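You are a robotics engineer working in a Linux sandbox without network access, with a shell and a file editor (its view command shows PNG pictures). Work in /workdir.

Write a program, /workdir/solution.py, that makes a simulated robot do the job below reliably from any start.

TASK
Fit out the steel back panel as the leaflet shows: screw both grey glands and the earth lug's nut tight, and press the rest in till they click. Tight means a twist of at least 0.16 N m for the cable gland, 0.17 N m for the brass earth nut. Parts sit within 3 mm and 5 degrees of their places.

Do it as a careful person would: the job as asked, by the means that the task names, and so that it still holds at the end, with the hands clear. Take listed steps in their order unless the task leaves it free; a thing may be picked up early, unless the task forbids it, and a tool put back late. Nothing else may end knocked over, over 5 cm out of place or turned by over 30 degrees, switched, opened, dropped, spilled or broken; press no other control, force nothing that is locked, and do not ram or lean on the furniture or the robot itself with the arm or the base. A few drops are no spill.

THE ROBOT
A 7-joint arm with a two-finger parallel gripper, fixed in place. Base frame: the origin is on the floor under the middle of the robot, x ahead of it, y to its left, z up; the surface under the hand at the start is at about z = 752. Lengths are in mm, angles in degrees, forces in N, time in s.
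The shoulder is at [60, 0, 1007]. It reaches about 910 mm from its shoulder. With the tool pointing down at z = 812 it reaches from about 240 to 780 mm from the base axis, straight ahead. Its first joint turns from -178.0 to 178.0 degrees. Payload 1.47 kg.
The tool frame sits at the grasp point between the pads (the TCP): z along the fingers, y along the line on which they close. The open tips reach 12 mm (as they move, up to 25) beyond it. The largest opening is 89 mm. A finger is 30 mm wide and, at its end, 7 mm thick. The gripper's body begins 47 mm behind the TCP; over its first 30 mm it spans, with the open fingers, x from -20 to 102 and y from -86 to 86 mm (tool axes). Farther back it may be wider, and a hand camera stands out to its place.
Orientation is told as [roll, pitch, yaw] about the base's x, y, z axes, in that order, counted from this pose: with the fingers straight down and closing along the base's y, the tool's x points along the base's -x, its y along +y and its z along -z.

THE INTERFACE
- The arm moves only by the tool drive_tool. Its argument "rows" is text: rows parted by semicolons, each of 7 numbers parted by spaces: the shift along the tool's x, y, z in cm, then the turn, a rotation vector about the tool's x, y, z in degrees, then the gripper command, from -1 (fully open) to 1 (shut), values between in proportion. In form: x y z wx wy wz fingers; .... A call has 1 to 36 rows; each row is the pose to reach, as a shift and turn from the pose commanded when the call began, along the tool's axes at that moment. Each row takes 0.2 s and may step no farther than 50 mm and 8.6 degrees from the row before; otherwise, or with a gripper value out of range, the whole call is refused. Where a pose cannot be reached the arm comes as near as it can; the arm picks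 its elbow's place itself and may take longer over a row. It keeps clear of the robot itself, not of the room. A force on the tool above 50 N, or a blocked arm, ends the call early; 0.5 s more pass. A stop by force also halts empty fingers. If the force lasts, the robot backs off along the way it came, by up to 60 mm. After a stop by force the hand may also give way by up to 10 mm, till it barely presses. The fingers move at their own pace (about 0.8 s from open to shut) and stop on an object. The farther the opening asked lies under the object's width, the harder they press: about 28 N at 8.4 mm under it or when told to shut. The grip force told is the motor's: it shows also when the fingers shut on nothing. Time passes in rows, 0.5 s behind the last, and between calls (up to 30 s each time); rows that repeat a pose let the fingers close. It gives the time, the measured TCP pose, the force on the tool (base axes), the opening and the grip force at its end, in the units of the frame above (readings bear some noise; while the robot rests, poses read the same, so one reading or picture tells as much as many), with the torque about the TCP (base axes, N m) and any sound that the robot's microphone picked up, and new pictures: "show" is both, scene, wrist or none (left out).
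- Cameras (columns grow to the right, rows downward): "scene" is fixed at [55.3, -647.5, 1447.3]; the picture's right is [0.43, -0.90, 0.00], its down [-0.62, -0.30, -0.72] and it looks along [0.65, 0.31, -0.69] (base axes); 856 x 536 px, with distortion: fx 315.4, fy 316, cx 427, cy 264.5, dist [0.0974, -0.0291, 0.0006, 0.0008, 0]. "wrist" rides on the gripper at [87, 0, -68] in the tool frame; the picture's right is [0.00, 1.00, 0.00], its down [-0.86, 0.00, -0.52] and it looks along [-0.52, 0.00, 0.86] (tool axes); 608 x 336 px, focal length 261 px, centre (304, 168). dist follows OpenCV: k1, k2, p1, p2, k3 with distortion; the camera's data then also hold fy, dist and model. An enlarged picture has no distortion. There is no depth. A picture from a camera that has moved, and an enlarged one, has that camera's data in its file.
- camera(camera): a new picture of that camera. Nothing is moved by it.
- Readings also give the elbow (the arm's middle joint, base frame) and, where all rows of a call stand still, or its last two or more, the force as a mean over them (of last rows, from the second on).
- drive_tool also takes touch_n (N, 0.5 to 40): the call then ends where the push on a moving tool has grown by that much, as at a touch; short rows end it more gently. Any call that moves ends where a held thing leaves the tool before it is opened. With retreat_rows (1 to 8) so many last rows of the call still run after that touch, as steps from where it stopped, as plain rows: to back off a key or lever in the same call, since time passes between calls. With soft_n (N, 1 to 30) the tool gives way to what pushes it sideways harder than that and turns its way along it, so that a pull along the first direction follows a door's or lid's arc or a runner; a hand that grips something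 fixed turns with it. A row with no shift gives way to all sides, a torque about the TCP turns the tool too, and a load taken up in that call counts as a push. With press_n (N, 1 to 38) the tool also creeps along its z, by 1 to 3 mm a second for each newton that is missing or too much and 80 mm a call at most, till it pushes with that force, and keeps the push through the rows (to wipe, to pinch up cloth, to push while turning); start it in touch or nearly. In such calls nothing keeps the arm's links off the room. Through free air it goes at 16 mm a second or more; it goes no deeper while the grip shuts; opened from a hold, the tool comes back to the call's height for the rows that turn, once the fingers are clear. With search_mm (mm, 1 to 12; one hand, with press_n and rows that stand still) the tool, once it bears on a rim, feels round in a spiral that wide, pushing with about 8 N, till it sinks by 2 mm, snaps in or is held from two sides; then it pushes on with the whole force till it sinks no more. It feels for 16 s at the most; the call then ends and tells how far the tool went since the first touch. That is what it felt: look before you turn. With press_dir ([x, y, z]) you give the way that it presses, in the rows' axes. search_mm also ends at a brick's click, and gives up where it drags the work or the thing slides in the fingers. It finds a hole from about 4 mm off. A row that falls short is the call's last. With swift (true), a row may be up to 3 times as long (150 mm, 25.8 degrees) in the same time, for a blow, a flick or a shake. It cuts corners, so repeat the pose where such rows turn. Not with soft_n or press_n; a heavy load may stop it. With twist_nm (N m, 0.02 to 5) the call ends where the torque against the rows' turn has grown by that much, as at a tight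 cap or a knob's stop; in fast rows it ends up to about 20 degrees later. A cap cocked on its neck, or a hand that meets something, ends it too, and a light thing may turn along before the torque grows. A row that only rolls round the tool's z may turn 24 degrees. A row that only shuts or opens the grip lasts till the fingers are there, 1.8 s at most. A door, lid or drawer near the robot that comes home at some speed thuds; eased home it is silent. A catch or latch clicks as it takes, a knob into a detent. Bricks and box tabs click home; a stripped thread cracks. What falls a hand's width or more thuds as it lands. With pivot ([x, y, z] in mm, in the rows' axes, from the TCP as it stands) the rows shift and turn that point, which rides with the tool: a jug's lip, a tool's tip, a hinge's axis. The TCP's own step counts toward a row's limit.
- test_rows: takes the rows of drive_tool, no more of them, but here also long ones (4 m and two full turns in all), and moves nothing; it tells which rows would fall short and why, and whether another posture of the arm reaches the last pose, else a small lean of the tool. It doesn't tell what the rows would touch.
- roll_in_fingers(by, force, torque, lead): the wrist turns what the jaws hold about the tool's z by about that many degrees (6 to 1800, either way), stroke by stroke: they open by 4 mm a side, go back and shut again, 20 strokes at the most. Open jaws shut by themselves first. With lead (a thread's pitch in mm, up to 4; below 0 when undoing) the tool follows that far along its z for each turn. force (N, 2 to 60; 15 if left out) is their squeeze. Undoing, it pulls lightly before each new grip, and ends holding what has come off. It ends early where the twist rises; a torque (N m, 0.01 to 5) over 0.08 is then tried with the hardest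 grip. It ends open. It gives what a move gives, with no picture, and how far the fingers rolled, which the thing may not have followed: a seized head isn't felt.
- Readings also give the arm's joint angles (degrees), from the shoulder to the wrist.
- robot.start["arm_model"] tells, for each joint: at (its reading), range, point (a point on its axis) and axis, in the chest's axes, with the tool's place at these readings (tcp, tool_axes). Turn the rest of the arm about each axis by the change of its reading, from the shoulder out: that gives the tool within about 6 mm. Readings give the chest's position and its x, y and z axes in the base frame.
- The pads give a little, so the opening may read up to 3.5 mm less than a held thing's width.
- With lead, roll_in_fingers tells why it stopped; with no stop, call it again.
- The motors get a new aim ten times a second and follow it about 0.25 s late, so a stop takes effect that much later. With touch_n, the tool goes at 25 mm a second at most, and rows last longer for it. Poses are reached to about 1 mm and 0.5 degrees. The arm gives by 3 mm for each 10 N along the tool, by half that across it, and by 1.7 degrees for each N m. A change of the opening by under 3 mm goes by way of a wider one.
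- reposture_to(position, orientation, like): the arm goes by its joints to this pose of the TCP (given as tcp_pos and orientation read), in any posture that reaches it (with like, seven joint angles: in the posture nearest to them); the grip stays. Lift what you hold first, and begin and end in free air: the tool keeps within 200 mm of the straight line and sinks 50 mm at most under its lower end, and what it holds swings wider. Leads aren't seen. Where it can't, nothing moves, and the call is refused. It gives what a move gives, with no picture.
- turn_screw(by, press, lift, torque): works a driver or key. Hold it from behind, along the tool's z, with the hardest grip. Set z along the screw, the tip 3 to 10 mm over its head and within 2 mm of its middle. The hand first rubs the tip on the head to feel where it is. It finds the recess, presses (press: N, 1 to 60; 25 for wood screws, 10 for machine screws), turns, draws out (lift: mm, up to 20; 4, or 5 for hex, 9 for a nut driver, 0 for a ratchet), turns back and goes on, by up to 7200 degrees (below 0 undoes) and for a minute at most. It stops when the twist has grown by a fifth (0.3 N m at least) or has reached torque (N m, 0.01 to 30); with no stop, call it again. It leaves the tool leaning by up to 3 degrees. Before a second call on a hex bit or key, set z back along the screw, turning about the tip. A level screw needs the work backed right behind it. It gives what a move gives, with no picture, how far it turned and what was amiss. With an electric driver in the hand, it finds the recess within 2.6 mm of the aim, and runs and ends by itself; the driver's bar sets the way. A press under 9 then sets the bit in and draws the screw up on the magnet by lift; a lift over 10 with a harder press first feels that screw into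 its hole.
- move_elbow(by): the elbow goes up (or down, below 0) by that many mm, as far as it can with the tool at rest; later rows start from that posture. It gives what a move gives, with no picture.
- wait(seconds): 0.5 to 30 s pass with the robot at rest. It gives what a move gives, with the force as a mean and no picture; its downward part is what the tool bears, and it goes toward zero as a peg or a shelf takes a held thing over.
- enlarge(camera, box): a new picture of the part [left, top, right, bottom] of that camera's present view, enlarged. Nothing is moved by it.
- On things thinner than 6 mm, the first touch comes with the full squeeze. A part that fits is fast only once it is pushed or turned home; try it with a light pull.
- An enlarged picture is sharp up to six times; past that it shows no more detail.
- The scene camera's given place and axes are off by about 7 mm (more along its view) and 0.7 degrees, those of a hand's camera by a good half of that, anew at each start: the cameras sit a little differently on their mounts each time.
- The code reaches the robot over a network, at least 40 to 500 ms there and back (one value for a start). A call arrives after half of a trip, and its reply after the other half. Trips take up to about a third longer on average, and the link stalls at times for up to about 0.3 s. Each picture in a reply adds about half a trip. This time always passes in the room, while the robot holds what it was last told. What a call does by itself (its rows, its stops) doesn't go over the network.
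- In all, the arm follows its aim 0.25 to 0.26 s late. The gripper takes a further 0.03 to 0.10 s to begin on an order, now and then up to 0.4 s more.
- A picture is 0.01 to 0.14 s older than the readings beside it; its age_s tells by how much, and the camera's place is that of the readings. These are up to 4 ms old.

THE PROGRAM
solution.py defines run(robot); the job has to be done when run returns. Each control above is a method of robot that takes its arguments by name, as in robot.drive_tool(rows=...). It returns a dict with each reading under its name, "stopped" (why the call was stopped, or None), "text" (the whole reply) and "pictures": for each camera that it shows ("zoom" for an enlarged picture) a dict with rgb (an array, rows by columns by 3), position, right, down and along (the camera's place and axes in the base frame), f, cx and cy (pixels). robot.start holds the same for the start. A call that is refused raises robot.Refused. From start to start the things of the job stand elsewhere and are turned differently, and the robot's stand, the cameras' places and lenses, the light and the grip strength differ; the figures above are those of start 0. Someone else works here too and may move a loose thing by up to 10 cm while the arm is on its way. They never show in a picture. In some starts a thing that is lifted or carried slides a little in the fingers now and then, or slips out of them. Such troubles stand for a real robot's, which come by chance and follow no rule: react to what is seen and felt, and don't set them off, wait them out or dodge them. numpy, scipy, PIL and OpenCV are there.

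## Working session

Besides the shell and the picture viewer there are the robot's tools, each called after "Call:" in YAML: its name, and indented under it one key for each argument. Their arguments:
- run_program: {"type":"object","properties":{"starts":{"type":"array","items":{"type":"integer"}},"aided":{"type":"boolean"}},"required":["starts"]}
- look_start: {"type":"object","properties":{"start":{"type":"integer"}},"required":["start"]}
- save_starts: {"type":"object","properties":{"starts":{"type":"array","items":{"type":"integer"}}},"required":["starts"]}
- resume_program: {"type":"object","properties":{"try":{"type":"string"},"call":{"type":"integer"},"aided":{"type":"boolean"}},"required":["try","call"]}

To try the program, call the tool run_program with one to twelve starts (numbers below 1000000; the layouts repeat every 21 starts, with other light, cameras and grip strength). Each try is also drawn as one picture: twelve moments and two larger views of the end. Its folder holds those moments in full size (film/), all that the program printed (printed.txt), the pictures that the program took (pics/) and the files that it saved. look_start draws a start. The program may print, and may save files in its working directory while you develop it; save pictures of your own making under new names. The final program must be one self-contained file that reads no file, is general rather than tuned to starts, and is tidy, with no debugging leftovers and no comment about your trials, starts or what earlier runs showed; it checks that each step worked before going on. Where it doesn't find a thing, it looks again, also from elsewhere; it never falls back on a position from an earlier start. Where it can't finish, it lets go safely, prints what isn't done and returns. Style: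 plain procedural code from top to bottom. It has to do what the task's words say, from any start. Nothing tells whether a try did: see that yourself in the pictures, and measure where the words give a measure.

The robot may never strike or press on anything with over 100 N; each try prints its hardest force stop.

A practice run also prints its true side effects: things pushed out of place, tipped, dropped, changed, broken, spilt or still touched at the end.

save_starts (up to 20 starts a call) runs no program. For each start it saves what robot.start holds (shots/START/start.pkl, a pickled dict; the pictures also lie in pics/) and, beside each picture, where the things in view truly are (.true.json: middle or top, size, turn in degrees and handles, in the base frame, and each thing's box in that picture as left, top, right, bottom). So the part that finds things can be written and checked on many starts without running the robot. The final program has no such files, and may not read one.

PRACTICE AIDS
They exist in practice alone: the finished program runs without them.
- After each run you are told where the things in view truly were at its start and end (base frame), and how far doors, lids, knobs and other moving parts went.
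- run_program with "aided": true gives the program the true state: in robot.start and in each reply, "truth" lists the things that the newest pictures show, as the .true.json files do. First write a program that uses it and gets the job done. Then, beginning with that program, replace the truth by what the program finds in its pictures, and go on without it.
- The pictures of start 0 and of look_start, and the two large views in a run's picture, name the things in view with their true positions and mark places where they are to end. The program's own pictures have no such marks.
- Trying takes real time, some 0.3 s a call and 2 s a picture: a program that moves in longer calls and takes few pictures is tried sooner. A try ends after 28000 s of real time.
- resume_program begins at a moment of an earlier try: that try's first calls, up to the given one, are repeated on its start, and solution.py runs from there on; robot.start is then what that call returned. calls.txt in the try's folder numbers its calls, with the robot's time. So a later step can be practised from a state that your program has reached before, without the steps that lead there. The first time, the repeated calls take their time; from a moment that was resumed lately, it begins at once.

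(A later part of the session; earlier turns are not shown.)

```bash
cd /workdir && ls && cat mk.sh && wc -l src/*.py solution.py
```

```text
ba0.py
cal0.npy
dev.py
devlog.py
e1.py
handv.py
last.sh
lib0.py
lint.py
m2.py
mk.sh
mont.py
mos.py
ortho.py
ov.py
pics
runs
shots
sidev.py
solution.py
src
start0
t_all.py
t_det.py
t_diff.py
t_diff2.py
t_edge.py
t_fit.py
t_g16.py
t_list.py
t_plan.py
t_shape.py
tile.py
v_close.py
viz
cd /workdir; cat $(ls src/[a-z]_*.py) $1 > solution.py
    59 src/a_head.py
   158 src/b_arm.py
   166 src/c_world.py
   209 src/d_camera.py
    87 src/e_parts.py
   129 src/f_survey.py
   150 src/g_look.py
   172 src/h_grasp.py
   278 src/i_act.py
   118 src/j_job.py
  1583 solution.py
  3109 total
```

```bash
cd /workdir && cat src/a_head.py src/b_arm.py src/c_world.py
```

```text
"""Fits out the steel back panel in the leaflet's order."""
from copy import deepcopy
from itertools import product
from types import SimpleNamespace

import cv2
import numpy as np
from scipy import ndimage
from scipy.optimize import least_squares
from scipy.spatial import ConvexHull
from scipy.spatial.transform import Rotation

S = SimpleNamespace()  # what is known about the robot and the bench
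X, Y, Z = np.eye(3)

# The robot.
DOWN = np.diag([-1.0, 1.0, -1.0])  # the tool's axes at orientation [0, 0, 0]
FULL_OPENING = 89.0
JOINT_LOW = np.array([-170, -72, -1, 16, -115, -40, -166])
JOINT_HIGH = np.array([170, 110, 1, 166, 115, 165, 166])
CAMERA_AT = np.array([87.0, 0.0, -68.0])  # the hand camera in the tool frame
CAMERA_AXES = np.array([[0, 1, 0], [-0.8561, 0, -0.5168], [-0.5168, 0, 0.8561]]).T
FOCAL, WIDTH, HEIGHT = 261.1, 608, 336

# The workplace, in the bench frame: u along the panel, v towards the wall, h above the mat.
PANEL_TOP, BOARD_TOP, NEST_FLOOR, STUD_TOP, LUG_SHEET = 30.0, 15.0, 3.0, 45.5, 1.2
# The leaflet's steps in their order: part, u, v.
PLACES = [("gland", 112, -62), ("gland", 48, -62), ("grommet", -15, -62), ("grommet", -65, -62),
          ("grommet", -115, -62), ("clip", 130, 0), ("clip", 75, 0), ("clip", 20, 0), ("grille", -70, 52),
          ("green lamp", 40, 62), ("red lamp", 95, 62), ("lug", -131, 0), ("nut", -155, 0),
          ("buffer", 168, 83), ("buffer", -168, 83), ("buffer", 168, -83), ("buffer", -168, -83)]
THREADS = {"gland": (1.5, 0.3), "nut": (1.0, 0.22)}  # lead, torque
# The panel's holes: u, v, width.
HOLES = np.array([[112, -62, 19], [48, -62, 19], [-15, -62, 19], [-65, -62, 19], [-115, -62, 19],
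                  [130, 0, 10], [75, 0, 10], [20, 0, 10], [95, 62, 15], [40, 62, 15],
                  [168, -83, 9], [-168, -83, 9], [168, 83, 9], [-168, 83, 9]], float)
# The round nests in the two parts boards: u, v, width.
NESTS = np.array([[-260, 30, 22], [-260, -30, 22], [-260, -90, 22], [260, 35, 22], [320, 35, 22],
                  [260, -30, 17.5], [315, -30, 17.5],
                  [-315, -35, 11], [-370, -35, 11], [-315, -90, 11], [-370, -90, 11]])
# Fixed shapes, later ones over earlier ones: u from, u to, v from, v to, h.
MAT = (-590, 590, -222, 455, 0)
JIG = [(-210, 210, -117, 117, 8), (-190, 190, -105, 105, PANEL_TOP),
       (-212, -182, 24, 56, 46), (182, 212, 24, 56, 46), (-158, -152, -3, 3, 46),
       (-112, -28, 30, 74, 8)]
BOARDS = [(-400, -230, -125, 125, BOARD_TOP), (230, 400, -125, 125, BOARD_TOP)]
LUG_REST = (257, 313, 80, 110, 23)
POCKETS = [(-378, -292, 62, 108, NEST_FLOOR)] + [(u - 7, u + 7, -95, -85, NEST_FLOOR) for u in (260, 315, 370)]
ROOM = [(-900, -640, -222, 600, 140), (640, 900, -222, 600, 140), (-900, -760, 100, 600, 320),
        (760, 900, 100, 600, 320), (-900, 900, 455, 600, 2000)]
LEAFLET_SIZE, BIN_SIZE = (426, 193, 270), (152, 236, 128)  # width, depth, height
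LEAFLET_LEAN = 30.0
STATIONS = [(-420, -140), (-140, -140), (140, -140), (420, -140), (480, 70), (200, 70), (-200, 70), (-480, 70),
            (-380, 270), (0, 200), (380, 270)]  # where the survey looks
MAP_CORNER, MAP_SHAPE = np.array([-900, -320]), (860, 1801)  # height maps have 1 mm cells
MARGINS = (2, 3, 5, 10)  # side room for the hand, from the least that will do to plenty
SKEWS = [(10, 0, 0), (-10, 0, 0), (0, 0, 20), (0, 0, -20), (16, 0, 0), (-16, 0, 0)]
STAND_OFF = 62.0  # how far back the hand waits, and looks, before it takes a part
CLEAR_FIT, FAINT_FIT = 0.33, 0.12  # scores of a fit: beyond doubt, and the least that may be a part


# ---------------------------------------------------------------- geometry

def unit(v):
    v = np.asarray(v, float)
    return v / np.maximum(np.linalg.norm(v, axis=-1, keepdims=True), 1e-9)


def turn(axis, degrees):
    """The matrix (or matrices) of a turn about an axis."""
    vector = unit(axis) * np.asarray(degrees, float)[..., None]
    return Rotation.from_rotvec(vector, degrees=True).as_matrix()


def angle(a, b):
    return np.degrees(np.arccos(np.clip(np.sum(unit(a) * unit(b), -1), -1, 1)))


def swing(a, b):
    """The smallest turn that takes the direction a to the direction b."""
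    axis = np.cross(a, b)
    if np.linalg.norm(axis) < 1e-7:
        axis = np.cross(a, X if abs(unit(a)[0]) < 0.9 else Y)
    return turn(axis, angle(a, b))


def turn_between(a, b):
    return np.degrees(Rotation.from_matrix(np.swapaxes(a, -1, -2) @ b).magnitude())


def azimuth(p):
    """The bearing of a point from the arm's first joint."""
    p = np.asarray(p)
    return np.degrees(np.arctan2(p[..., 1] - S.shoulder[1], p[..., 0] - S.shoulder[0]))


def on_bench(u, v, h=0.0):
    """Bench frame (u along the panel, v towards the wall, h above the mat) to base frame."""
    return S.origin + np.stack(np.broadcast_arrays(u, v, h), -1) @ S.axes.T


def to_bench(p):
    return (np.asarray(p) - S.origin) @ S.axes


# ---------------------------------------------------------------- the arm

def forward(q):
    """Tool poses, joint axes and points on them, for rows of joint angles."""
    model = S.robot.start["arm_model"]
    R = np.tile(np.array(S.robot.start["chest axes"]).T, (len(q), 1, 1))
    t = np.tile(np.array(S.robot.start["chest position"]), (len(q), 1))
    axes, points = [], []
    for j, (axis, point) in enumerate(zip(unit(model["axis"]), np.array(model["point"]))):
        axes.append(R @ axis)
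        points.append(R @ point + t)
        R = R @ turn(axis, q[:, j] - model["at"][j])
        t = points[-1] - R @ point
    return (R @ np.array(model["tcp"]) + t, R @ np.array(model["tool_axes"]).T,
            np.stack(axes, 1), np.stack(points, 1))


def inverse(p, R, seed=None):
    """Joint angles with the elbow up for tool poses, and which of them are safely in reach."""
    p, R = np.reshape(p, (-1, 3)), np.reshape(R, (-1, 3, 3))
    q = np.tile([0.0, 15, 0, 100, 0, 65, 0], (len(p), 1))
    q[:, 0] = azimuth(p - 240 * R[:, :, 2])
    q[:, 6] = (q[:, 0] - np.degrees(np.arctan2(-R[:, 0, 1], R[:, 1, 1]))) % 360 - 180
    if seed is not None:
        q[:] = seed
        q[:, 2] = 0
    free = [0, 1, 3, 4, 5, 6]
    for _ in range(30):
        at, axes_at, axes, points = forward(q)
        miss = np.hstack([(p - at) / 300,
                          Rotation.from_matrix(R @ axes_at.transpose(0, 2, 1)).as_rotvec()])
        if np.abs(miss).max() < 1e-4:
            break
        J = np.concatenate([np.cross(axes, at[:, None] - points) / 300, axes], 2)[:, free]
        step = np.linalg.solve(J @ J.transpose(0, 2, 1) + 5e-4 * np.eye(6), J @ miss[..., None])[..., 0]
        q[:, free] += np.degrees(step / np.maximum(1, np.abs(step).max(1, keepdims=True) / 0.5))
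    if seed is None:
        q[:, 6] = (q[:, 6] + 180) % 360 - 180
    inside = np.all((q >= JOINT_LOW) & (q <= JOINT_HIGH), 1)
    return q, inside & (np.abs(miss).max(1) < 2e-3)


def tip_reach(opening):
    """How far the finger tips stand beyond the TCP."""
    return np.sqrt(55.4 ** 2 - (opening / 2 - 8.5) ** 2) - 30.1


def take(reply, aim=None):
    """Keeps a reply's readings, and the pose that the arm is now told to hold."""
    S.reply = reply
    S.p = np.array(reply["tcp_pos"], float)
    S.R = Rotation.from_euler("xyz", reply["orientation"], degrees=True).as_matrix() @ DOWN
    close = aim and np.linalg.norm(aim[0] - S.p) < 3 and turn_between(aim[1], S.R) < 1.5
    S.aim = aim if close and not reply["stopped"] else (S.p, S.R)
    S.heard += [line[6:].strip() for line in reply["text"].splitlines() if line.startswith("heard:")]
    return reply


def follow(poses, **options):
    """Drives the tool through poses, one a row. False where the arm was stopped."""
    for first in range(0, len(poses), 36):
        p0, R0 = S.aim
        batch = poses[first:first + 36]
        rows = [np.r_[R0.T @ (p - p0) / 10, Rotation.from_matrix(R0.T @ R).as_rotvec(degrees=True),
                      1 - 2 * S.opening / FULL_OPENING] for p, R in batch]
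        text = "; ".join(" ".join(f"{value:.4f}" for value in row) for row in rows)
        if take(S.robot.drive_tool(rows=text, **options), batch[-1])["stopped"]:
            return False
    return True


def line(start, end, step=45.0):
    """Poses along a straight way, at most a step apart."""
    vector = Rotation.from_matrix(start[1].T @ end[1]).as_rotvec()
    count = int(max(1, np.ceil(np.linalg.norm(end[0] - start[0]) / step),
                    np.ceil(np.degrees(np.linalg.norm(vector)) / 8)))
    return [(start[0] + (end[0] - start[0]) * k / count,
             start[1] @ Rotation.from_rotvec(vector * k / count).as_matrix())
            for k in range(1, count + 1)]


def shift(by, step=45.0, **options):
    """Moves the tool straight by a vector."""
    return follow(line(S.aim, (S.aim[0] + by, S.aim[1]), step), **options)


def settle_at(p, R, tolerance=0.3):
    """Brings the measured pose to the one asked for; returns how far off it stays."""
    for _ in range(3):
        if np.linalg.norm(p - S.p) < tolerance and turn_between(R, S.R) < 0.6:
            break
        goal = (S.aim[0] + p - S.p, R @ S.R.T @ S.aim[1])
        if not follow(line(S.aim, goal, 10) + [goal]):
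            break
    return np.linalg.norm(p - S.p) + turn_between(R, S.R)


def set_fingers(opening):
    if opening != S.opening:
        S.opening = min(opening, FULL_OPENING)
        follow([S.aim] * 3)


def reposture(p, R, q):
    orientation = Rotation.from_matrix(R @ DOWN).as_euler("xyz", degrees=True)
    try:
        take(S.robot.reposture_to(position=p.tolist(), orientation=orientation.tolist(),
                                  like=q.tolist()), (p, R))
    except S.robot.Refused as why:
        dev_log("REFUSED", str(why)[:200], q.round())  # DEV
        return False
    return not S.reply["stopped"]


# ---------------------------------------------------------------- what stands in the way

def cells(uv):
    """Columns and rows of bench places in a height map."""
    return np.clip(np.rint(uv[..., :2] - MAP_CORNER), 0, np.array(MAP_SHAPE[::-1]) - 1).astype(np.int32)


def height_at(heights, uv):
    column, row = np.moveaxis(cells(np.asarray(uv)), -1, 0)
    return heights[row, column]


def draw_ground():
    """The height map of all that is fixed."""
    heights = np.zeros(MAP_SHAPE, np.float32)
    for u0, u1, v0, v1, h in JIG + BOARDS + [LUG_REST] + POCKETS + ROOM:
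        cv2.rectangle(heights, *cells(np.array([[u0, v0], [u1, v1]])).tolist(), float(h), -1)
    for holes, floor in ((NESTS, NEST_FLOOR), (HOLES, JIG[0][4])):
        for u, v, width in holes:
            cv2.circle(heights, cells(np.array([u, v])).tolist(), int(width / 2), floor, -1)
    return heights


def map_places(origin, yaw):
    """Every cell's place along and behind a front edge, given by its middle and its turn."""
    v, u = np.indices(MAP_SHAPE, np.float32) + (MAP_CORNER - origin)[::-1, None, None].astype(np.float32)
    cos, sin = np.cos(np.radians(yaw)), np.sin(np.radians(yaw))
    return u * cos + v * sin, v * cos - u * sin


def draw_part(heights, part):
    for points in outline_of(part):
        hull = cv2.convexHull(cells(points))
        left, top, width, height = cv2.boundingRect(hull)
        patch = heights[top:top + height, left:left + width]
        cover = cv2.fillConvexPoly(np.zeros_like(patch), hull - [left, top], float(points[:, 2].max()))
        np.maximum(patch, cover, out=patch)


def grow(heights, margin):
    return cv2.dilate(heights, cv2.getStructuringElement(cv2.MORPH_ELLIPSE, (2 * margin + 1,) * 2))


def update_world(target=None):
    """Height maps of all but a target part (plain and grown by each margin), and one for travel."""
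    S.heights = np.maximum(S.ground, S.furniture)
    for part in S.parts:
        if part.solid and part is not target:
            draw_part(S.heights, part)
    S.grown = [grow(S.heights, margin) for margin in MARGINS]
    S.room = S.heights.copy()
    if target is not None:
        draw_part(S.room, target)
    S.room = grow(S.room, MARGINS[-1])


def outline_of(part):
    """A part's convex pieces in the bench frame; a wide post while its pose isn't known."""
    if part.kind:
        return [to_bench(part.p + piece @ part.R.T) for piece in KINDS[part.kind].pieces]
    return [to_bench(part.p) + ring(60 if part.width > 45 else 21, 22)]


def box_points(xs, ys, zs, spacing):
    """Points all over the faces of a box."""
    grid = np.stack(np.meshgrid(*[np.linspace(a, b, int(np.ceil(abs(b - a) / spacing)) + 1)
                                  for a, b in (xs, ys, zs)], indexing="ij"), -1)
    inner = np.zeros(grid.shape[:3], bool)
    inner[1:-1, 1:-1, 1:-1] = True
    return grid[~inner]


def hand_points(opening):
    """Points on the fingers and on the rest of the hand, in the tool frame."""
    y, z = opening / 2, tip_reach(opening)
    finger = np.vstack([box_points((-15, 15), (y, y + 7), (z - 12, z), 3.5),
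                        box_points((-15, 15), (y, y + 7), (z - 38, z - 16), 7),
                        box_points((-8, 8), (y + 12.5, y + 12.5), (z - 42, z - 8), 5)])
    link = np.vstack([box_points((-13, 13), (min(y + out, 86),) * 2, (z - back - 12, z - back), 13)
                      for out, back in ((14, 42), (26, 50), (38, 59), (49, 67))])
    body = np.vstack([link, link * [1, -1, 1], box_points((-20, 30), (-51, 51), (-90, -47), 15),
                      box_points((-38, 38), (-45, 45), (-240, -100), 20),
                      box_points((-55, -31), (-17, 17), (-117, -81), 12),
                      box_points((45, 110), (-35, 35), (-105, -60), 15)])
    return np.vstack([finger, finger * [1, -1, 1]]), body


def gap(p, R, points, heights):
    """For each pose, the least height of points in the tool frame over a height map."""
    least = np.empty(len(p))
    for first in range(0, len(p), 200):
        batch = slice(first, first + 200)
        places = to_bench(p[batch])[:, None] + points @ (R[batch].transpose(0, 2, 1) @ S.axes)
        least[batch] = (places[..., 2] - height_at(heights, places)).min(1)
    return least


def in_sight(points, eyes):
    """Whether nothing in the height map stands between points and eyes."""
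    start = to_bench(points)
    way = unit(to_bench(eyes) - start)
    steps = np.array([1.5, 3, 5, 8, 12, 17, 24, 33, 45, 60, 85, 120, 160])
    places = start[..., None, :] + way[..., None, :] * steps[:, None]
    return (places[..., 2] > height_at(S.heights, places)).all(-1)


def arm_clear(q):
    """Whether the wrist and the forearm stay off the room, for rows of joint angles."""
    joints = to_bench(forward(q)[3])
    middles = np.stack([joints[:, 6], joints[:, 5], 0.7 * joints[:, 5] + 0.3 * joints[:, 3]], 1)
    places = middles[:, :, None] + np.vstack([ring(62, -25, 10), ring(35, -62, 6)])
    return (places[..., 2] > height_at(S.room, places)).all((1, 2))


def hand_clear(p, R, above=12.0):
    """Whether the hand as it is now, with what it holds, has room to pass through poses."""
    fingers, body = hand_points(S.opening if S.held is None else S.reply["opening"])
    if S.held is not None:
        fingers = np.vstack([fingers, S.held.p + KINDS[S.held.kind].points @ S.held.R.T])
    return (gap(p, R, fingers[::3], S.room) > above) & (gap(p, R, body, S.room) > 4)


def passable(q0, q1, here=None):
    """Whether the way between two postures is clear; the hand may leave a cramped pose here."""
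    way = np.linspace(q0, q1, int(np.abs(q1 - q0)[:6].max() / 1.5 + abs(q1 - q0)[6] / 10) + 2)
    p, R = forward(way)[:2]
    clear = hand_clear(p, R) & arm_clear(way)
    if here:
        clear |= (np.linalg.norm(p - here[0], axis=1) + 3 * turn_between(R, here[1]) < 25) & (p[:, 2] > p[0, 2] - 1)
    return clear.all()


def ways_out(p, R, q, here=None):
    """Postures above and beside a pose that are reached from it in the clear, each with its cost."""
    inward = unit((S.shoulder - p) * [1, 1, 0])
    sides = [0 * Z, 50 * inward, -60 * inward, -70 * S.axes[:, 1], 140 * inward]
    offsets = np.array([rise * Z + side for rise in (25, 60, 120, 200, 300) for side in sides])
    over, fine = inverse(p + offsets, np.tile(R, (len(offsets), 1, 1)))
    costs = np.linalg.norm(offsets * [0.6, 0.6, 1], axis=1)
    return [(0, q)] + [(cost, stop) for cost, stop in zip(costs[fine], over[fine]) if passable(q, stop, here)]


def travel(p, R):
    """Goes to a pose in free air by the joints, by the lowest clear way."""
    (goal,), (reachable,) = inverse(p, R)
    start, here = np.array(S.reply["joint angles"]), (S.p, S.R)
    if not reachable:
        return False
    stops = [start, goal]
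    if not passable(start, goal, here):
        pairs = sorted(product(ways_out(*here, start, here), ways_out(p, R, goal)), key=lambda ends: ends[0][0] + ends[1][0])
        stops = next(([start, a, b, goal] for (_, a), (_, b) in pairs if passable(a, b, here)), None)
    if stops is None:
        dev_log("NO WAY", to_bench(S.p).round(), to_bench(p).round())  # DEV
        return False
    for a, b in zip(stops, stops[1:]):
        if a is b:
            continue
        legs = np.linspace(a, b, int(np.abs(b - a)[:6].max() / 65) + 2)[1:]
        for q, place, axes in zip(legs, *forward(legs)[:2]):
            if not reposture(place, axes, q):
                dev_log("TRAVEL STOP", to_bench(S.p).round(), S.reply["stopped"])  # DEV
                return False
    return follow([(p, R)])
```

```bash
cd /workdir && cat src/d_camera.py src/e_parts.py src/f_survey.py
```

```text
# ---------------------------------------------------------------- the hand camera

def corrected(picture, mount):
    """A picture whose camera data are put right by the mount's shift and turn."""
    axes = Rotation.from_matrix(np.array([picture[k] for k in ("right", "down", "along")]).T).as_matrix()
    return SimpleNamespace(given=picture, rgb=picture.get("rgb"), f=picture["f"],
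                           centre=np.array([picture["cx"], picture["cy"]]) - 0.5,
                           at=picture["position"] + axes @ mount[:3],
                           axes=axes @ Rotation.from_rotvec(mount[3:], degrees=True).as_matrix())


def camera_at(p, R):
    """The hand camera as it would stand at a tool pose."""
    right, down, along = (R @ CAMERA_AXES).T
    return corrected(dict(position=p + R @ CAMERA_AT, right=right, down=down, along=along,
                          f=FOCAL, cx=WIDTH / 2, cy=HEIGHT / 2), S.mount)


def project(view, points):
    local = (points - view.at) @ view.axes
    return view.centre + view.f * local[..., :2] / np.maximum(local[..., 2:], 1)


def rays(view, pixels):
    flat = (np.asarray(pixels, float) - view.centre) / view.f
    return np.concatenate([flat, np.ones_like(flat[..., :1])], -1) @ view.axes.T


def hit_level(view, pixels, z):
    """Where the rays through pixels meet a level plane."""
    way = rays(view, pixels)
    return view.at + way * (z - view.at[2]) / np.minimum(way[..., 2:], -0.02)


def sample(image, pixels, border=0):
    """An image's values at an array (rows by columns by 2) of pixel places."""
    return cv2.remap(image, np.clip(pixels, -9, 2000).astype(np.float32), None, cv2.INTER_LINEAR,
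                     borderValue=(border,) * 4)


def zoom(times, pixel):
    """An enlarged picture round a pixel of the hand camera's present view."""
    half = np.array([WIDTH, HEIGHT]) / 2 / np.clip(times, 1, 6)
    middle = np.clip(pixel, half, [WIDTH, HEIGHT] - half)
    box = [int(round(edge)) for edge in np.r_[middle - half, middle + half]]
    return corrected(S.robot.enlarge(camera="wrist", box=box)["pictures"]["zoom"], S.mount)


def zoom_on(point, span):
    """An enlarged picture of a point, about span mm high."""
    view = camera_at(S.p, S.R)
    depth = (point - view.at) @ view.axes[:, 2]
    return zoom(HEIGHT * depth / (FOCAL * span), project(view, point))


def view_pose(eye, target, yaw, row=101):
    """The tool pose with the camera at eye and the target in the given row of its picture."""
    R = turn(Z, yaw) @ DOWN
    R = swing(R @ CAMERA_AXES @ [0, (row - HEIGHT / 2) / FOCAL, 1], target - eye) @ R
    return eye - R @ CAMERA_AT, R


def viewpoints(target, count, distance=195, slants=(42, 54, 28), variety=0.0):
    """Tool poses from which the hand camera sees a point from well apart.

    Earlier slants are liked better; variety is the weight given to turning the tool differently.
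    """
    poses, eyes, costs = [], [], []
    for bearing in range(0, 360, 20):
        for rank, slant in enumerate(slants):
            eye = target + distance * turn(Z, bearing) @ turn(Y, slant) @ Z
            for roll in (0, -50, 50, -110, 110, 180):
                poses.append(view_pose(eye, target, bearing + 180 + roll, 140))
                eyes.append(eye)
                costs.append(7 * rank + abs(roll) / 10)
    p, R, eyes = np.array([pose[0] for pose in poses]), np.array([pose[1] for pose in poses]), np.array(eyes)
    q, usable = inverse(p, R)
    usable &= hand_clear(p, R, 20) & arm_clear(q) & in_sight(target + 8 * Z, eyes)
    costs = np.array(costs) + 15 * ~in_sight(target - 8 * Z, eyes) + 1000 * ~usable
    apart, now, chosen = np.full(len(p), 60 + 200 * variety), np.array(S.reply["joint angles"]), []
    for _ in range(count):
        best = np.argmin(costs - apart + np.abs(q - now).sum(1) / 25)
        if usable[best]:
            chosen.append((p[best], R[best]))
        turned = turn_between(R, R[best]) / 2 + angle(R[:, :, 2], R[best, :, 2])
        apart, now = np.minimum(apart, angle(eyes - target, eyes[best] - target) + variety * turned), q[best]
    return chosen


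# ---------------------------------------------------------------- finding the panel

def dark_spots(view):
    """Pixel places and areas of small dark spots on a bright ground."""
    grey = view.rgb.mean(2).astype(np.float32)
    ground = cv2.morphologyEx(grey, cv2.MORPH_CLOSE, np.ones((21, 21), np.uint8))
    _, _, stats, middles = cv2.connectedComponentsWithStats(
        ((grey < 0.68 * ground) & (ground > 90)).astype(np.uint8))
    width, height, area = stats[:, 2:].T
    keep = (area >= 5) & (area < 300) & (area > 0.6 * width * height)
    keep &= np.maximum(width, height) < 2.2 * np.minimum(width, height)
    return middles[keep], area[keep]


def match_panel(view):
    """Sets the bench frame from the panel's holes, if the picture shows their pattern."""
    pixels, areas = dark_spots(view)
    if len(pixels) < 8:
        return False
    level = view.at[2] - 480
    seen = hit_level(view, pixels, level)
    widths = 2 * np.sqrt(areas / np.pi) * ((seen - view.at) @ view.axes[:, 2]) / view.f
    spots, holes = seen[:, 0] + 1j * seen[:, 1], HOLES[:, 0] + 1j * HOLES[:, 1]
    one, other = np.nonzero(~np.eye(len(spots), dtype=bool))
    best = (0, None)
    for a, b in ((0, 2), (1, 3), (2, 4), (0, 4), (1, 8), (3, 9)):
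        factor = (spots[one] - spots[other]) / (holes[a] - holes[b])
        fits = (np.abs(np.abs(factor) - 1) < 0.25) & (widths[one] > 11) & (widths[other] > 9)
        placed = spots[one][fits, None] + factor[fits, None] * (holes - holes[a])
        gaps = np.abs(placed[..., None] - spots)
        scores = np.clip(1.5 - gaps.min(2) / 4, 0, 1).sum(1)
        if len(scores) and scores.max() > best[0]:
            best = (scores.max(), gaps[scores.argmax()])
    if best[0] < 8.5:
        return False
    used = best[1].min(1) < 5
    (factor, middle), *_ = np.linalg.lstsq(np.c_[holes[used], np.ones(used.sum())],
                                           spots[best[1].argmin(1)[used]], rcond=None)
    top = view.at + (np.array([middle.real, middle.imag, level]) - view.at) / abs(factor)
    S.origin, S.axes = top - PANEL_TOP * Z, turn(Z, np.degrees(np.angle(factor)))
    return True


def hole_pixels(view, slack):
    """Which of the panel's holes a picture shows clearly, and at which pixels."""
    found = []
    for k, (u, v, width) in enumerate(HOLES):
        half = width / 2 + slack
        du, dv = np.meshgrid(*[np.arange(-half, half, 0.3)] * 2)
        patch = sample(view.rgb, project(view, on_bench(u + du, v + dv, PANEL_TOP))).mean(2)
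        rim = np.r_[patch[0], patch[-1], patch[:, 0], patch[:, -1]]
        ground, floor = np.median(rim), np.percentile(patch, 4)
        dark = np.clip((0.8 - (patch - floor) / max(ground - floor, 1)) / 0.5, 0, 1)
        area = dark.sum() * 0.3 ** 2 / (np.pi * width ** 2 / 4)
        if rim.min() > 0.72 * ground and floor < 0.5 * ground and 0.75 < area < 1.35:
            middle = on_bench(u + np.average(du, weights=dark), v + np.average(dv, weights=dark), PANEL_TOP)
            found.append((k, project(view, middle)))
    return found


def calibrate(views):
    """Fits the camera's mount and the bench frame to the holes; returns the mean miss in mm."""
    def misses(x):
        axes, out = turn(Z, x[9]), [0.01 * x[:3], 0.1 * x[3:6]]
        for view, found in zip(views, seen):
            holes = np.c_[HOLES[[k for k, _ in found], :2], np.zeros(len(found))] @ axes.T + x[6:9]
            pixels = np.reshape([pixel for _, pixel in found], (-1, 2))
            out.append((hit_level(corrected(view.given, x[:6]), pixels, x[8]) - holes)[:, :2].ravel())
        return np.concatenate(out)

    for slack in (13, 7, 5):
        seen = [hole_pixels(corrected(view.given, S.mount), slack) for view in views]
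        if sum(len(found) >= 3 for found in seen) < 6:
            return np.inf
        yaw = np.degrees(np.arctan2(S.axes[1, 0], S.axes[0, 0]))
        fit = least_squares(misses, np.r_[S.mount, S.origin + PANEL_TOP * Z, yaw], loss="soft_l1", f_scale=0.3)
        S.mount, S.origin, S.axes = fit.x[:6], fit.x[6:9] - PANEL_TOP * Z, turn(Z, fit.x[9])
    return np.abs(fit.fun[6:]).mean()


def bench_yaw():
    """The tool's yaw at which the hand camera stands on the wall's side."""
    return np.degrees(np.arctan2(S.axes[1, 1], S.axes[0, 1])) + 180


def locate_panel():
    """Looks round from high up for the panel, then measures it and the camera's mount."""
    first = azimuth(S.p) / 2
    for bearing in first + np.array([0, -35, 35, -70, 70, 0, -15, 15, -105, 105]):
        eye = S.shoulder + turn(Z, bearing) @ [500, 0, 250]
        p, R = view_pose(eye, eye - Z, bearing + 180, 125)
        if not reposture(p, R, inverse(p, R)[0][0]):
            continue
        set_fingers(FULL_OPENING)
        if not match_panel(zoom(1, [0, 0])):
            continue
        views = []
        for u, count, distance in ((0, 3, 360), (-80, 3, 220), (80, 3, 220)):
            middle = on_bench(u, -10, PANEL_TOP)
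            for pose in viewpoints(middle, count, distance, (30, 12), 1.0):
                if travel(*pose):
                    views.append(zoom_on(middle, 230))
        if calibrate(views) < 0.4:
            S.dev_cal = [view.given for view in views]  # DEV
            return True
    return False


def overview(stations):
    """Two wide pictures from each station, given as the bench place that it looks at."""
    views = []
    for u, v in stations:
        target, eye = on_bench(u, v), on_bench(u, v, 490)
        out = (eye - S.shoulder) * [1, 1, 0]
        eye += unit(out) * np.clip(np.linalg.norm(out), 340, 600) - out
        if travel(*view_pose(eye, target, bench_yaw())):
            views += [zoom(1.66, [column, 0]) for column in (0, WIDTH)]
    return views


# ---------------------------------------------------------------- the parts' shapes
# A part's frame has its origin at the tip of the stem and z up along it.

def ring(radius, z, sides=32):
    turns = np.arange(sides) * 2 * np.pi / sides
    return np.c_[radius * np.cos(turns), radius * np.sin(turns), np.full(sides, float(z))]


def oblong(length, width, z):
    return np.array([[x * length / 2, y * width / 2, z] for x, y in ((1, 1), (-1, 1), (-1, -1), (1, -1))])


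def lathe(*profile, sides=32):
    """The corners of a round or six-sided piece, from (radius, z) pairs."""
    return np.vstack([ring(radius, z, sides) for radius, z in profile])


def slab(*profile):
    """The corners of a four-sided piece, from (length, width, z) triples."""
    return np.vstack([oblong(*level) for level in profile])


def shape(colour, pieces, bare=(), marks=(), **facts):
    """A kind of part from convex pieces. Bare pieces lack its colour; marks are loops on its faces."""
    lines, planes = [], []
    for k, corners in enumerate([*pieces, *bare]):
        hull = ConvexHull(corners)
        planes.append(np.unique(hull.equations.round(6), axis=0))
        for face, (triangle, others) in enumerate(zip(hull.simplices, hull.neighbors)):
            for corner, other in enumerate(others):
                normals = hull.equations[[face, other], :3]
                if face < other and angle(*normals) > 1:
                    lines.append((*corners[np.delete(triangle, corner)], *normals,
                                  angle(*normals) > 22, k < len(pieces)))
    for loop, normal in marks:
        lines += [(a, b, normal, normal, True, False) for a, b in zip(loop, np.roll(loop, 1, 0))]
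    samples = []
    for a, b, *rest in lines:
        length = np.linalg.norm(b - a)
        count = int(np.ceil(length / 3))
        samples += [(a + (b - a) * (k + 0.5) / count, unit(b - a), length / count, *rest) for k in range(count)]
    names = ("at", "along", "length", "one", "other", "crease", "coloured")
    edges = SimpleNamespace(**{name: np.array(values) for name, values in zip(names, zip(*samples))})
    points = np.vstack([*pieces, *bare])
    return SimpleNamespace(colour=colour, pieces=[*pieces, *bare], edges=edges, planes=planes,
                           points=np.vstack([points, edges.at[::4]]),
                           middle=(points.min(0) + points.max(0)) / 2, girth=0.7 * np.ptp(points, axis=0).sum(), **facts)


def lamp(colour):
    return shape(colour, [lathe((11.4, 9.2), (11.4, 19.4)), lathe((9.3, 19.4), (9.3, 24.6), (5.8, 28.7))],
                 bare=[lathe((6, 0), (7.8, 2), (7.8, 9.2))], period=0, seat=9.2, rests=(0, 90), holds=[(9.2, 19.4, 22.8, 0, 0)])


TUNNEL = np.array([[11.9, 5, 10.3], [11.9, -5, 10.3], [11.9, -5, 19.3], [11.9, 5, 19.3]])
LUG_EYE = -24.0 * X  # the middle of the lug's ring, from its sleeve
# period: the turn after which a part looks the same (0 if it is round).
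# seat: z of the shoulder that comes to rest on the panel.
# rests: the tilts at which it stays where it is put down.
# holds: bands for the pads, as z from, z to, width, the turn of the closing line from y, and the
# breadth of the flat that a pad meets. A part is seated by its first hold.
KINDS = {
    "gland": shape("white", [lathe((8.8, 0), (9.8, 1.2), (9.8, 7.8)), lathe((15.6, 7.8), (15.6, 13.8), sides=6),
                             lathe((10.5, 13.8), (10.5, 16.6)), lathe((14.5, 16.6), (14.5, 28.7), sides=6),
                             lathe((12.4, 28.7), (11.5, 32.6), (8.2, 35.7))], marks=[(ring(5, 35.7, 16), Z)],
                   period=60, seat=7.8, rests=(0, 92), holds=[(16.6, 28.7, 25.2, 30, 14), (16.6, 28.7, 29, 0, 0)]),
    "grommet": shape("blue", [lathe((8, 0), (9.9, 2.3), (9.9, 6.4)), lathe((15, 6.4), (15, 15.4)),
                              lathe((10.8, 15.4), (10.8, 18.3)), lathe((8.2, 18.3), (8.2, 22)),
                              lathe((5.3, 22), (5.3, 25))], period=0, seat=6.4, rests=(0, 48, 90), holds=[(6.4, 15.4, 30, 0, 0)]),
    "clip": shape("white", [slab((9.4, 5.4, 0), (12, 8, 1.3), (12, 8, 7.2)), slab((23.8, 15.8, 7.2), (23.8, 15.8, 21.5))],
                  marks=[(TUNNEL, X), (TUNNEL * [-1, 1, 1], -X)],
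                  period=180, seat=7.2, rests=(0, 90), holds=[(7.2, 21.5, 16, 0, 24), (7.2, 21.5, 24, 90, 16)]),
    "grille": shape("black", [slab((80, 40, 0), (83, 43, 2), (83, 43, 7)), slab((94, 54, 7), (94, 54, 17))],
                    period=180, seat=7, rests=(0, 90), holds=[(7, 17, 54, 0, 94)]),
    "green lamp": lamp("green"),
    "red lamp": lamp("red"),
    "lug": shape("sleeve", [slab((21.6, 9, 0), (24, 11.4, 1.2), (24, 11.4, 7.6), (21.6, 9, 8.8))],
                 bare=[lathe((7.3, 0), (7.3, 1.2)) + LUG_EYE],
                 marks=[(ring(3.7, 1.2, 16) + LUG_EYE, Z), (oblong(25, 4, 8.8), Z)],
                 period=360, seat=0, rests=(0,), holds=[(0, 8.8, 12, 0, 20), (0, 8.8, 12, 180, 20)]),
    "nut": shape("brass", [lathe((6.6, 0), (6.6, 9.8)), lathe((11.6, 9.8), (11.6, 19))],
                 marks=[(ring(3.6, 19, 16), Z), (ring(3.6, 0, 16), -Z)], period=0, seat=9.8, rests=(0, 90), holds=[(9.8, 19, 23.8, 0, 0)]),
    "buffer": shape("black", [lathe((3, 0), (4.7, 2.5), (4.7, 7.5)), lathe((13, 7.5), (13, 16.3), (11.4, 20.2))],
                    period=0, seat=7.5, rests=(0, 42, 90), holds=[(7.5, 16.3, 26, 0, 0)]),
}


# ---------------------------------------------------------------- colours

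def ramp(value, zero, one):
    return np.clip((value - zero) / (one - zero), 0, 1)


def on_level(views, images, points):
    """What each view's image shows at an array of points; NaN outside its picture."""
    return np.array([sample(np.float32(image), project(view, points), np.nan)
                     for view, image in zip(views, images)])


def white_balance(views):
    """Gains for red, green and blue that take the cast out, judged by the plywood boards."""
    u, v = np.meshgrid(np.r_[-390:-290:10, 340:390:10], np.r_[-10:50:10])
    wood = on_level(views, [view.rgb for view in views], on_bench(u, v, BOARD_TOP))
    return np.float32([1.09, 1, 0.79] / np.nanmedian(wood / (wood[..., 1:2] + 1), (0, 1, 2)))


def colours(view, blur=0.8):
    """How much each pixel looks like each material, from 0 to 1."""
    r, g, b = np.moveaxis(cv2.GaussianBlur(view.rgb * S.balance, None, blur) + 2, 2, 0)
    red, blue = r / g, b / g
    mat = ramp(red, 0.85, 0.75) * ramp(blue, 0.66, 0.72) * ramp(blue, 1.05, 0.95)
    wood = ramp(red, 0.95, 1.02) * ramp(blue, 0.62, 0.7) * ramp(blue, 0.9, 0.84)
    known = np.r_[g[mat > 0.5], g[wood > 0.5] / 1.75]
    light = g / (np.median(known) if len(known) > 3000 else 100)
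    plain = ramp(red, 0.74, 0.9) * ramp(red, 1.35, 1.15) * ramp(blue, 0.82, 0.92) * ramp(blue, 1.4, 1.2)
    maps = dict(black=plain * ramp(light, 1.0, 0.75), white=plain * ramp(light, 0.6, 0.9),
                blue=ramp(blue, 1.15, 1.5), red=ramp(red, 1.35, 1.8),
                green=ramp(blue, 0.74, 0.62) * ramp(red, 0.8, 0.65),
                brass=ramp(blue, 0.66, 0.52) * ramp(red, 0.6, 0.78) * ramp(red, 1.8, 1.5),
                sleeve=ramp(blue, 0.68, 0.55) * ramp(red, 1.25, 1.1))
    return {colour: likeness.astype(np.float16) for colour, likeness in maps.items()}


# ---------------------------------------------------------------- the survey

def find_front_edge(seen, places, width, ends, u_range):
    """Middle, turn and clearness of a box's front edge, from its colour on the mat's level."""
    along, side = np.linspace(6 - width / 2, width / 2 - 6, 24), np.linspace(6, 60, 10)
    inner, outer = (np.concatenate([along + 1j * inset] + [end * (width / 2 - inset) + 1j * side for end in ends])
                    for inset in (4, -4))
    u, v = (a.ravel() for a in np.meshgrid(np.arange(*u_range, 4), np.arange(150, 330, 3)))
    found = []
    for yaw in range(-20, 21):
        scores = 0
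        for spots, sign in ((inner, 1), (outer, -1)):
            at = (u + 1j * v - complex(*places[0, 0]))[:, None] + np.exp(1j * np.radians(yaw)) * spots
            index = np.array([at.imag, at.real]) / (places[0, 1, 0] - places[0, 0, 0])
            scores = scores + sign * ndimage.map_coordinates(seen, index, order=1).mean(1)
        best = scores.argmax()
        found.append((np.array([u[best], v[best]]), yaw, scores[best]))
    return max(found, key=lambda edge: edge[2])


def place_furniture(views, maps):
    """Puts the leaflet and the bin into the height map; False where one isn't made out."""
    places = np.stack(np.meshgrid(np.arange(-600.0, 600, 3), np.arange(100.0, 440, 3)), -1)
    points = on_bench(places[..., 0], places[..., 1], 1)
    white, yellow = (np.nan_to_num(np.fmin.reduce(on_level(views, images, points)))
                     for images in ([m["white"] for m in maps], [m["brass"] + m["white"] for m in maps]))
    leaflet = find_front_edge(white, places, LEAFLET_SIZE[0], (-1, 1), (-100, 120))
    box = find_front_edge(yellow, places, BIN_SIZE[0], (-1,), (380, 540))
    along, behind = map_places(*leaflet[:2])
    slope = np.minimum((behind + 5) / np.tan(np.radians(LEAFLET_LEAN)), LEAFLET_SIZE[2])
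    S.furniture = np.float32(np.where((np.abs(along) < LEAFLET_SIZE[0] / 2 + 4) & (behind > -5), slope, 0))
    along, behind = map_places(*box[:2])
    S.furniture[(along > -BIN_SIZE[0] / 2 - 10) & (behind > -20)] = BIN_SIZE[2]
    return min(leaflet[2], box[2]) > 0.3


def loose_part(colour, p, score, width):
    """A place that may hold a part. Its kind and pose come with a close look, which makes it fresh."""
    return SimpleNamespace(colour=colour, kind=None, p=p, R=None, score=score, width=width, solid=score > 0.45,
                           fresh=False, steady=False, seated=False)


def spot_parts(views, maps):
    """Places on the bench that show a part's colour, the clearest first."""
    step = 2.0
    places = np.stack(np.meshgrid(np.arange(MAT[0] + 10, MAT[1] - 10, step), np.arange(MAT[2], MAT[3], step)), -1)
    ground = height_at(S.ground, places)
    points = on_bench(places[..., 0], places[..., 1], np.where(ndimage.maximum_filter(ground, 5) > 7, 22.0, 15.0))
    free = ndimage.maximum_filter(np.maximum(99 * height_at(S.furniture, places), ground), 3) < 20
    free &= np.any(np.abs(places) > [JIG[1][1], JIG[1][3]], -1)
    hollow = ndimage.maximum_filter(ground == NEST_FLOOR, 3)
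    spots = []
    for colour in ("black", "white", "blue", "red", "green", "brass"):
        seen = np.sort(on_level(views, [m[colour] for m in maps], points), 0)
        rank = np.isfinite(seen).sum(0) // (5 if colour == "white" else 2)  # glare shows in some views only
        shown = np.nan_to_num(np.take_along_axis(seen, rank[None], 0)[0]) * free
        weight = 1 - 0.9 * (hollow & (colour == "black"))
        score = ndimage.gaussian_filter(shown * weight, 7 / step) / ndimage.gaussian_filter(weight, 7 / step)
        inside = ndimage.distance_transform_edt(ndimage.binary_closing(shown > 0.4, iterations=2)) * step
        score += 0.02 * ndimage.gaussian_filter(inside, 3)
        peaks = np.argwhere((score == ndimage.maximum_filter(score, 11)) & (score > 0.08) & free)
        if colour == "white":
            score -= 3 * np.maximum(ndimage.gaussian_filter(shown, 30 / step) - 0.14, 0)
        for peak in sorted(map(tuple, peaks), key=lambda peak: -inside[peak]):
            if all(spot.colour != colour or np.linalg.norm(spot.p - points[peak]) > 0.8 * spot.width for spot in spots):
                spots.append(loose_part(colour, points[peak], score[peak], max(2 * inside[peak], 20)))
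    return sorted(spots, key=lambda spot: -spot.score)


def spot_changes(before, views, known, colour):
    """Places away from the known ones where something has come to lie, taken for parts of a colour."""
    step = 2.0
    places = np.stack(np.meshgrid(np.arange(MAT[0] + 10, MAT[1] - 10, step), np.arange(MAT[2], MAT[3], step)), -1)
    points = on_bench(places[..., 0], places[..., 1], ndimage.grey_closing(height_at(S.ground, places), 12) + 10)
    total, count = np.zeros((2, *places.shape[:2]))
    for old in before:
        new = min(views, key=lambda view: np.linalg.norm(view.at - old.at) + np.linalg.norm(view.centre - old.centre))
        a, b = on_level([old, new], [old.rgb, new.rgb], points) + 20
        seen = np.isfinite(a + b).all(2) & (np.linalg.norm(new.at - old.at) < 8)
        if seen.any():
            b *= np.median(a[seen] / b[seen], 0)
            total[seen] += ramp(np.abs(a - b)[seen].max(1) / (a + b)[seen].max(1), 0.025, 0.11)
            count += seen
    taken = S.furniture.copy()
    for part in known:
        draw_part(taken, part)
    change = total / np.maximum(count, 1) * (height_at(grow(taken, 4), places) == 0)
    score = ndimage.gaussian_filter(change, 6 / step)
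    peaks = np.argwhere((score == ndimage.maximum_filter(score, 21)) & (score > 0.35))
    score = np.where(score > 0.6, 1 + score, 0.6 * score)  # faint changes are mostly shadows
    return [loose_part(colour, points[peak], score[peak], 40) for peak in map(tuple, peaks)]
```

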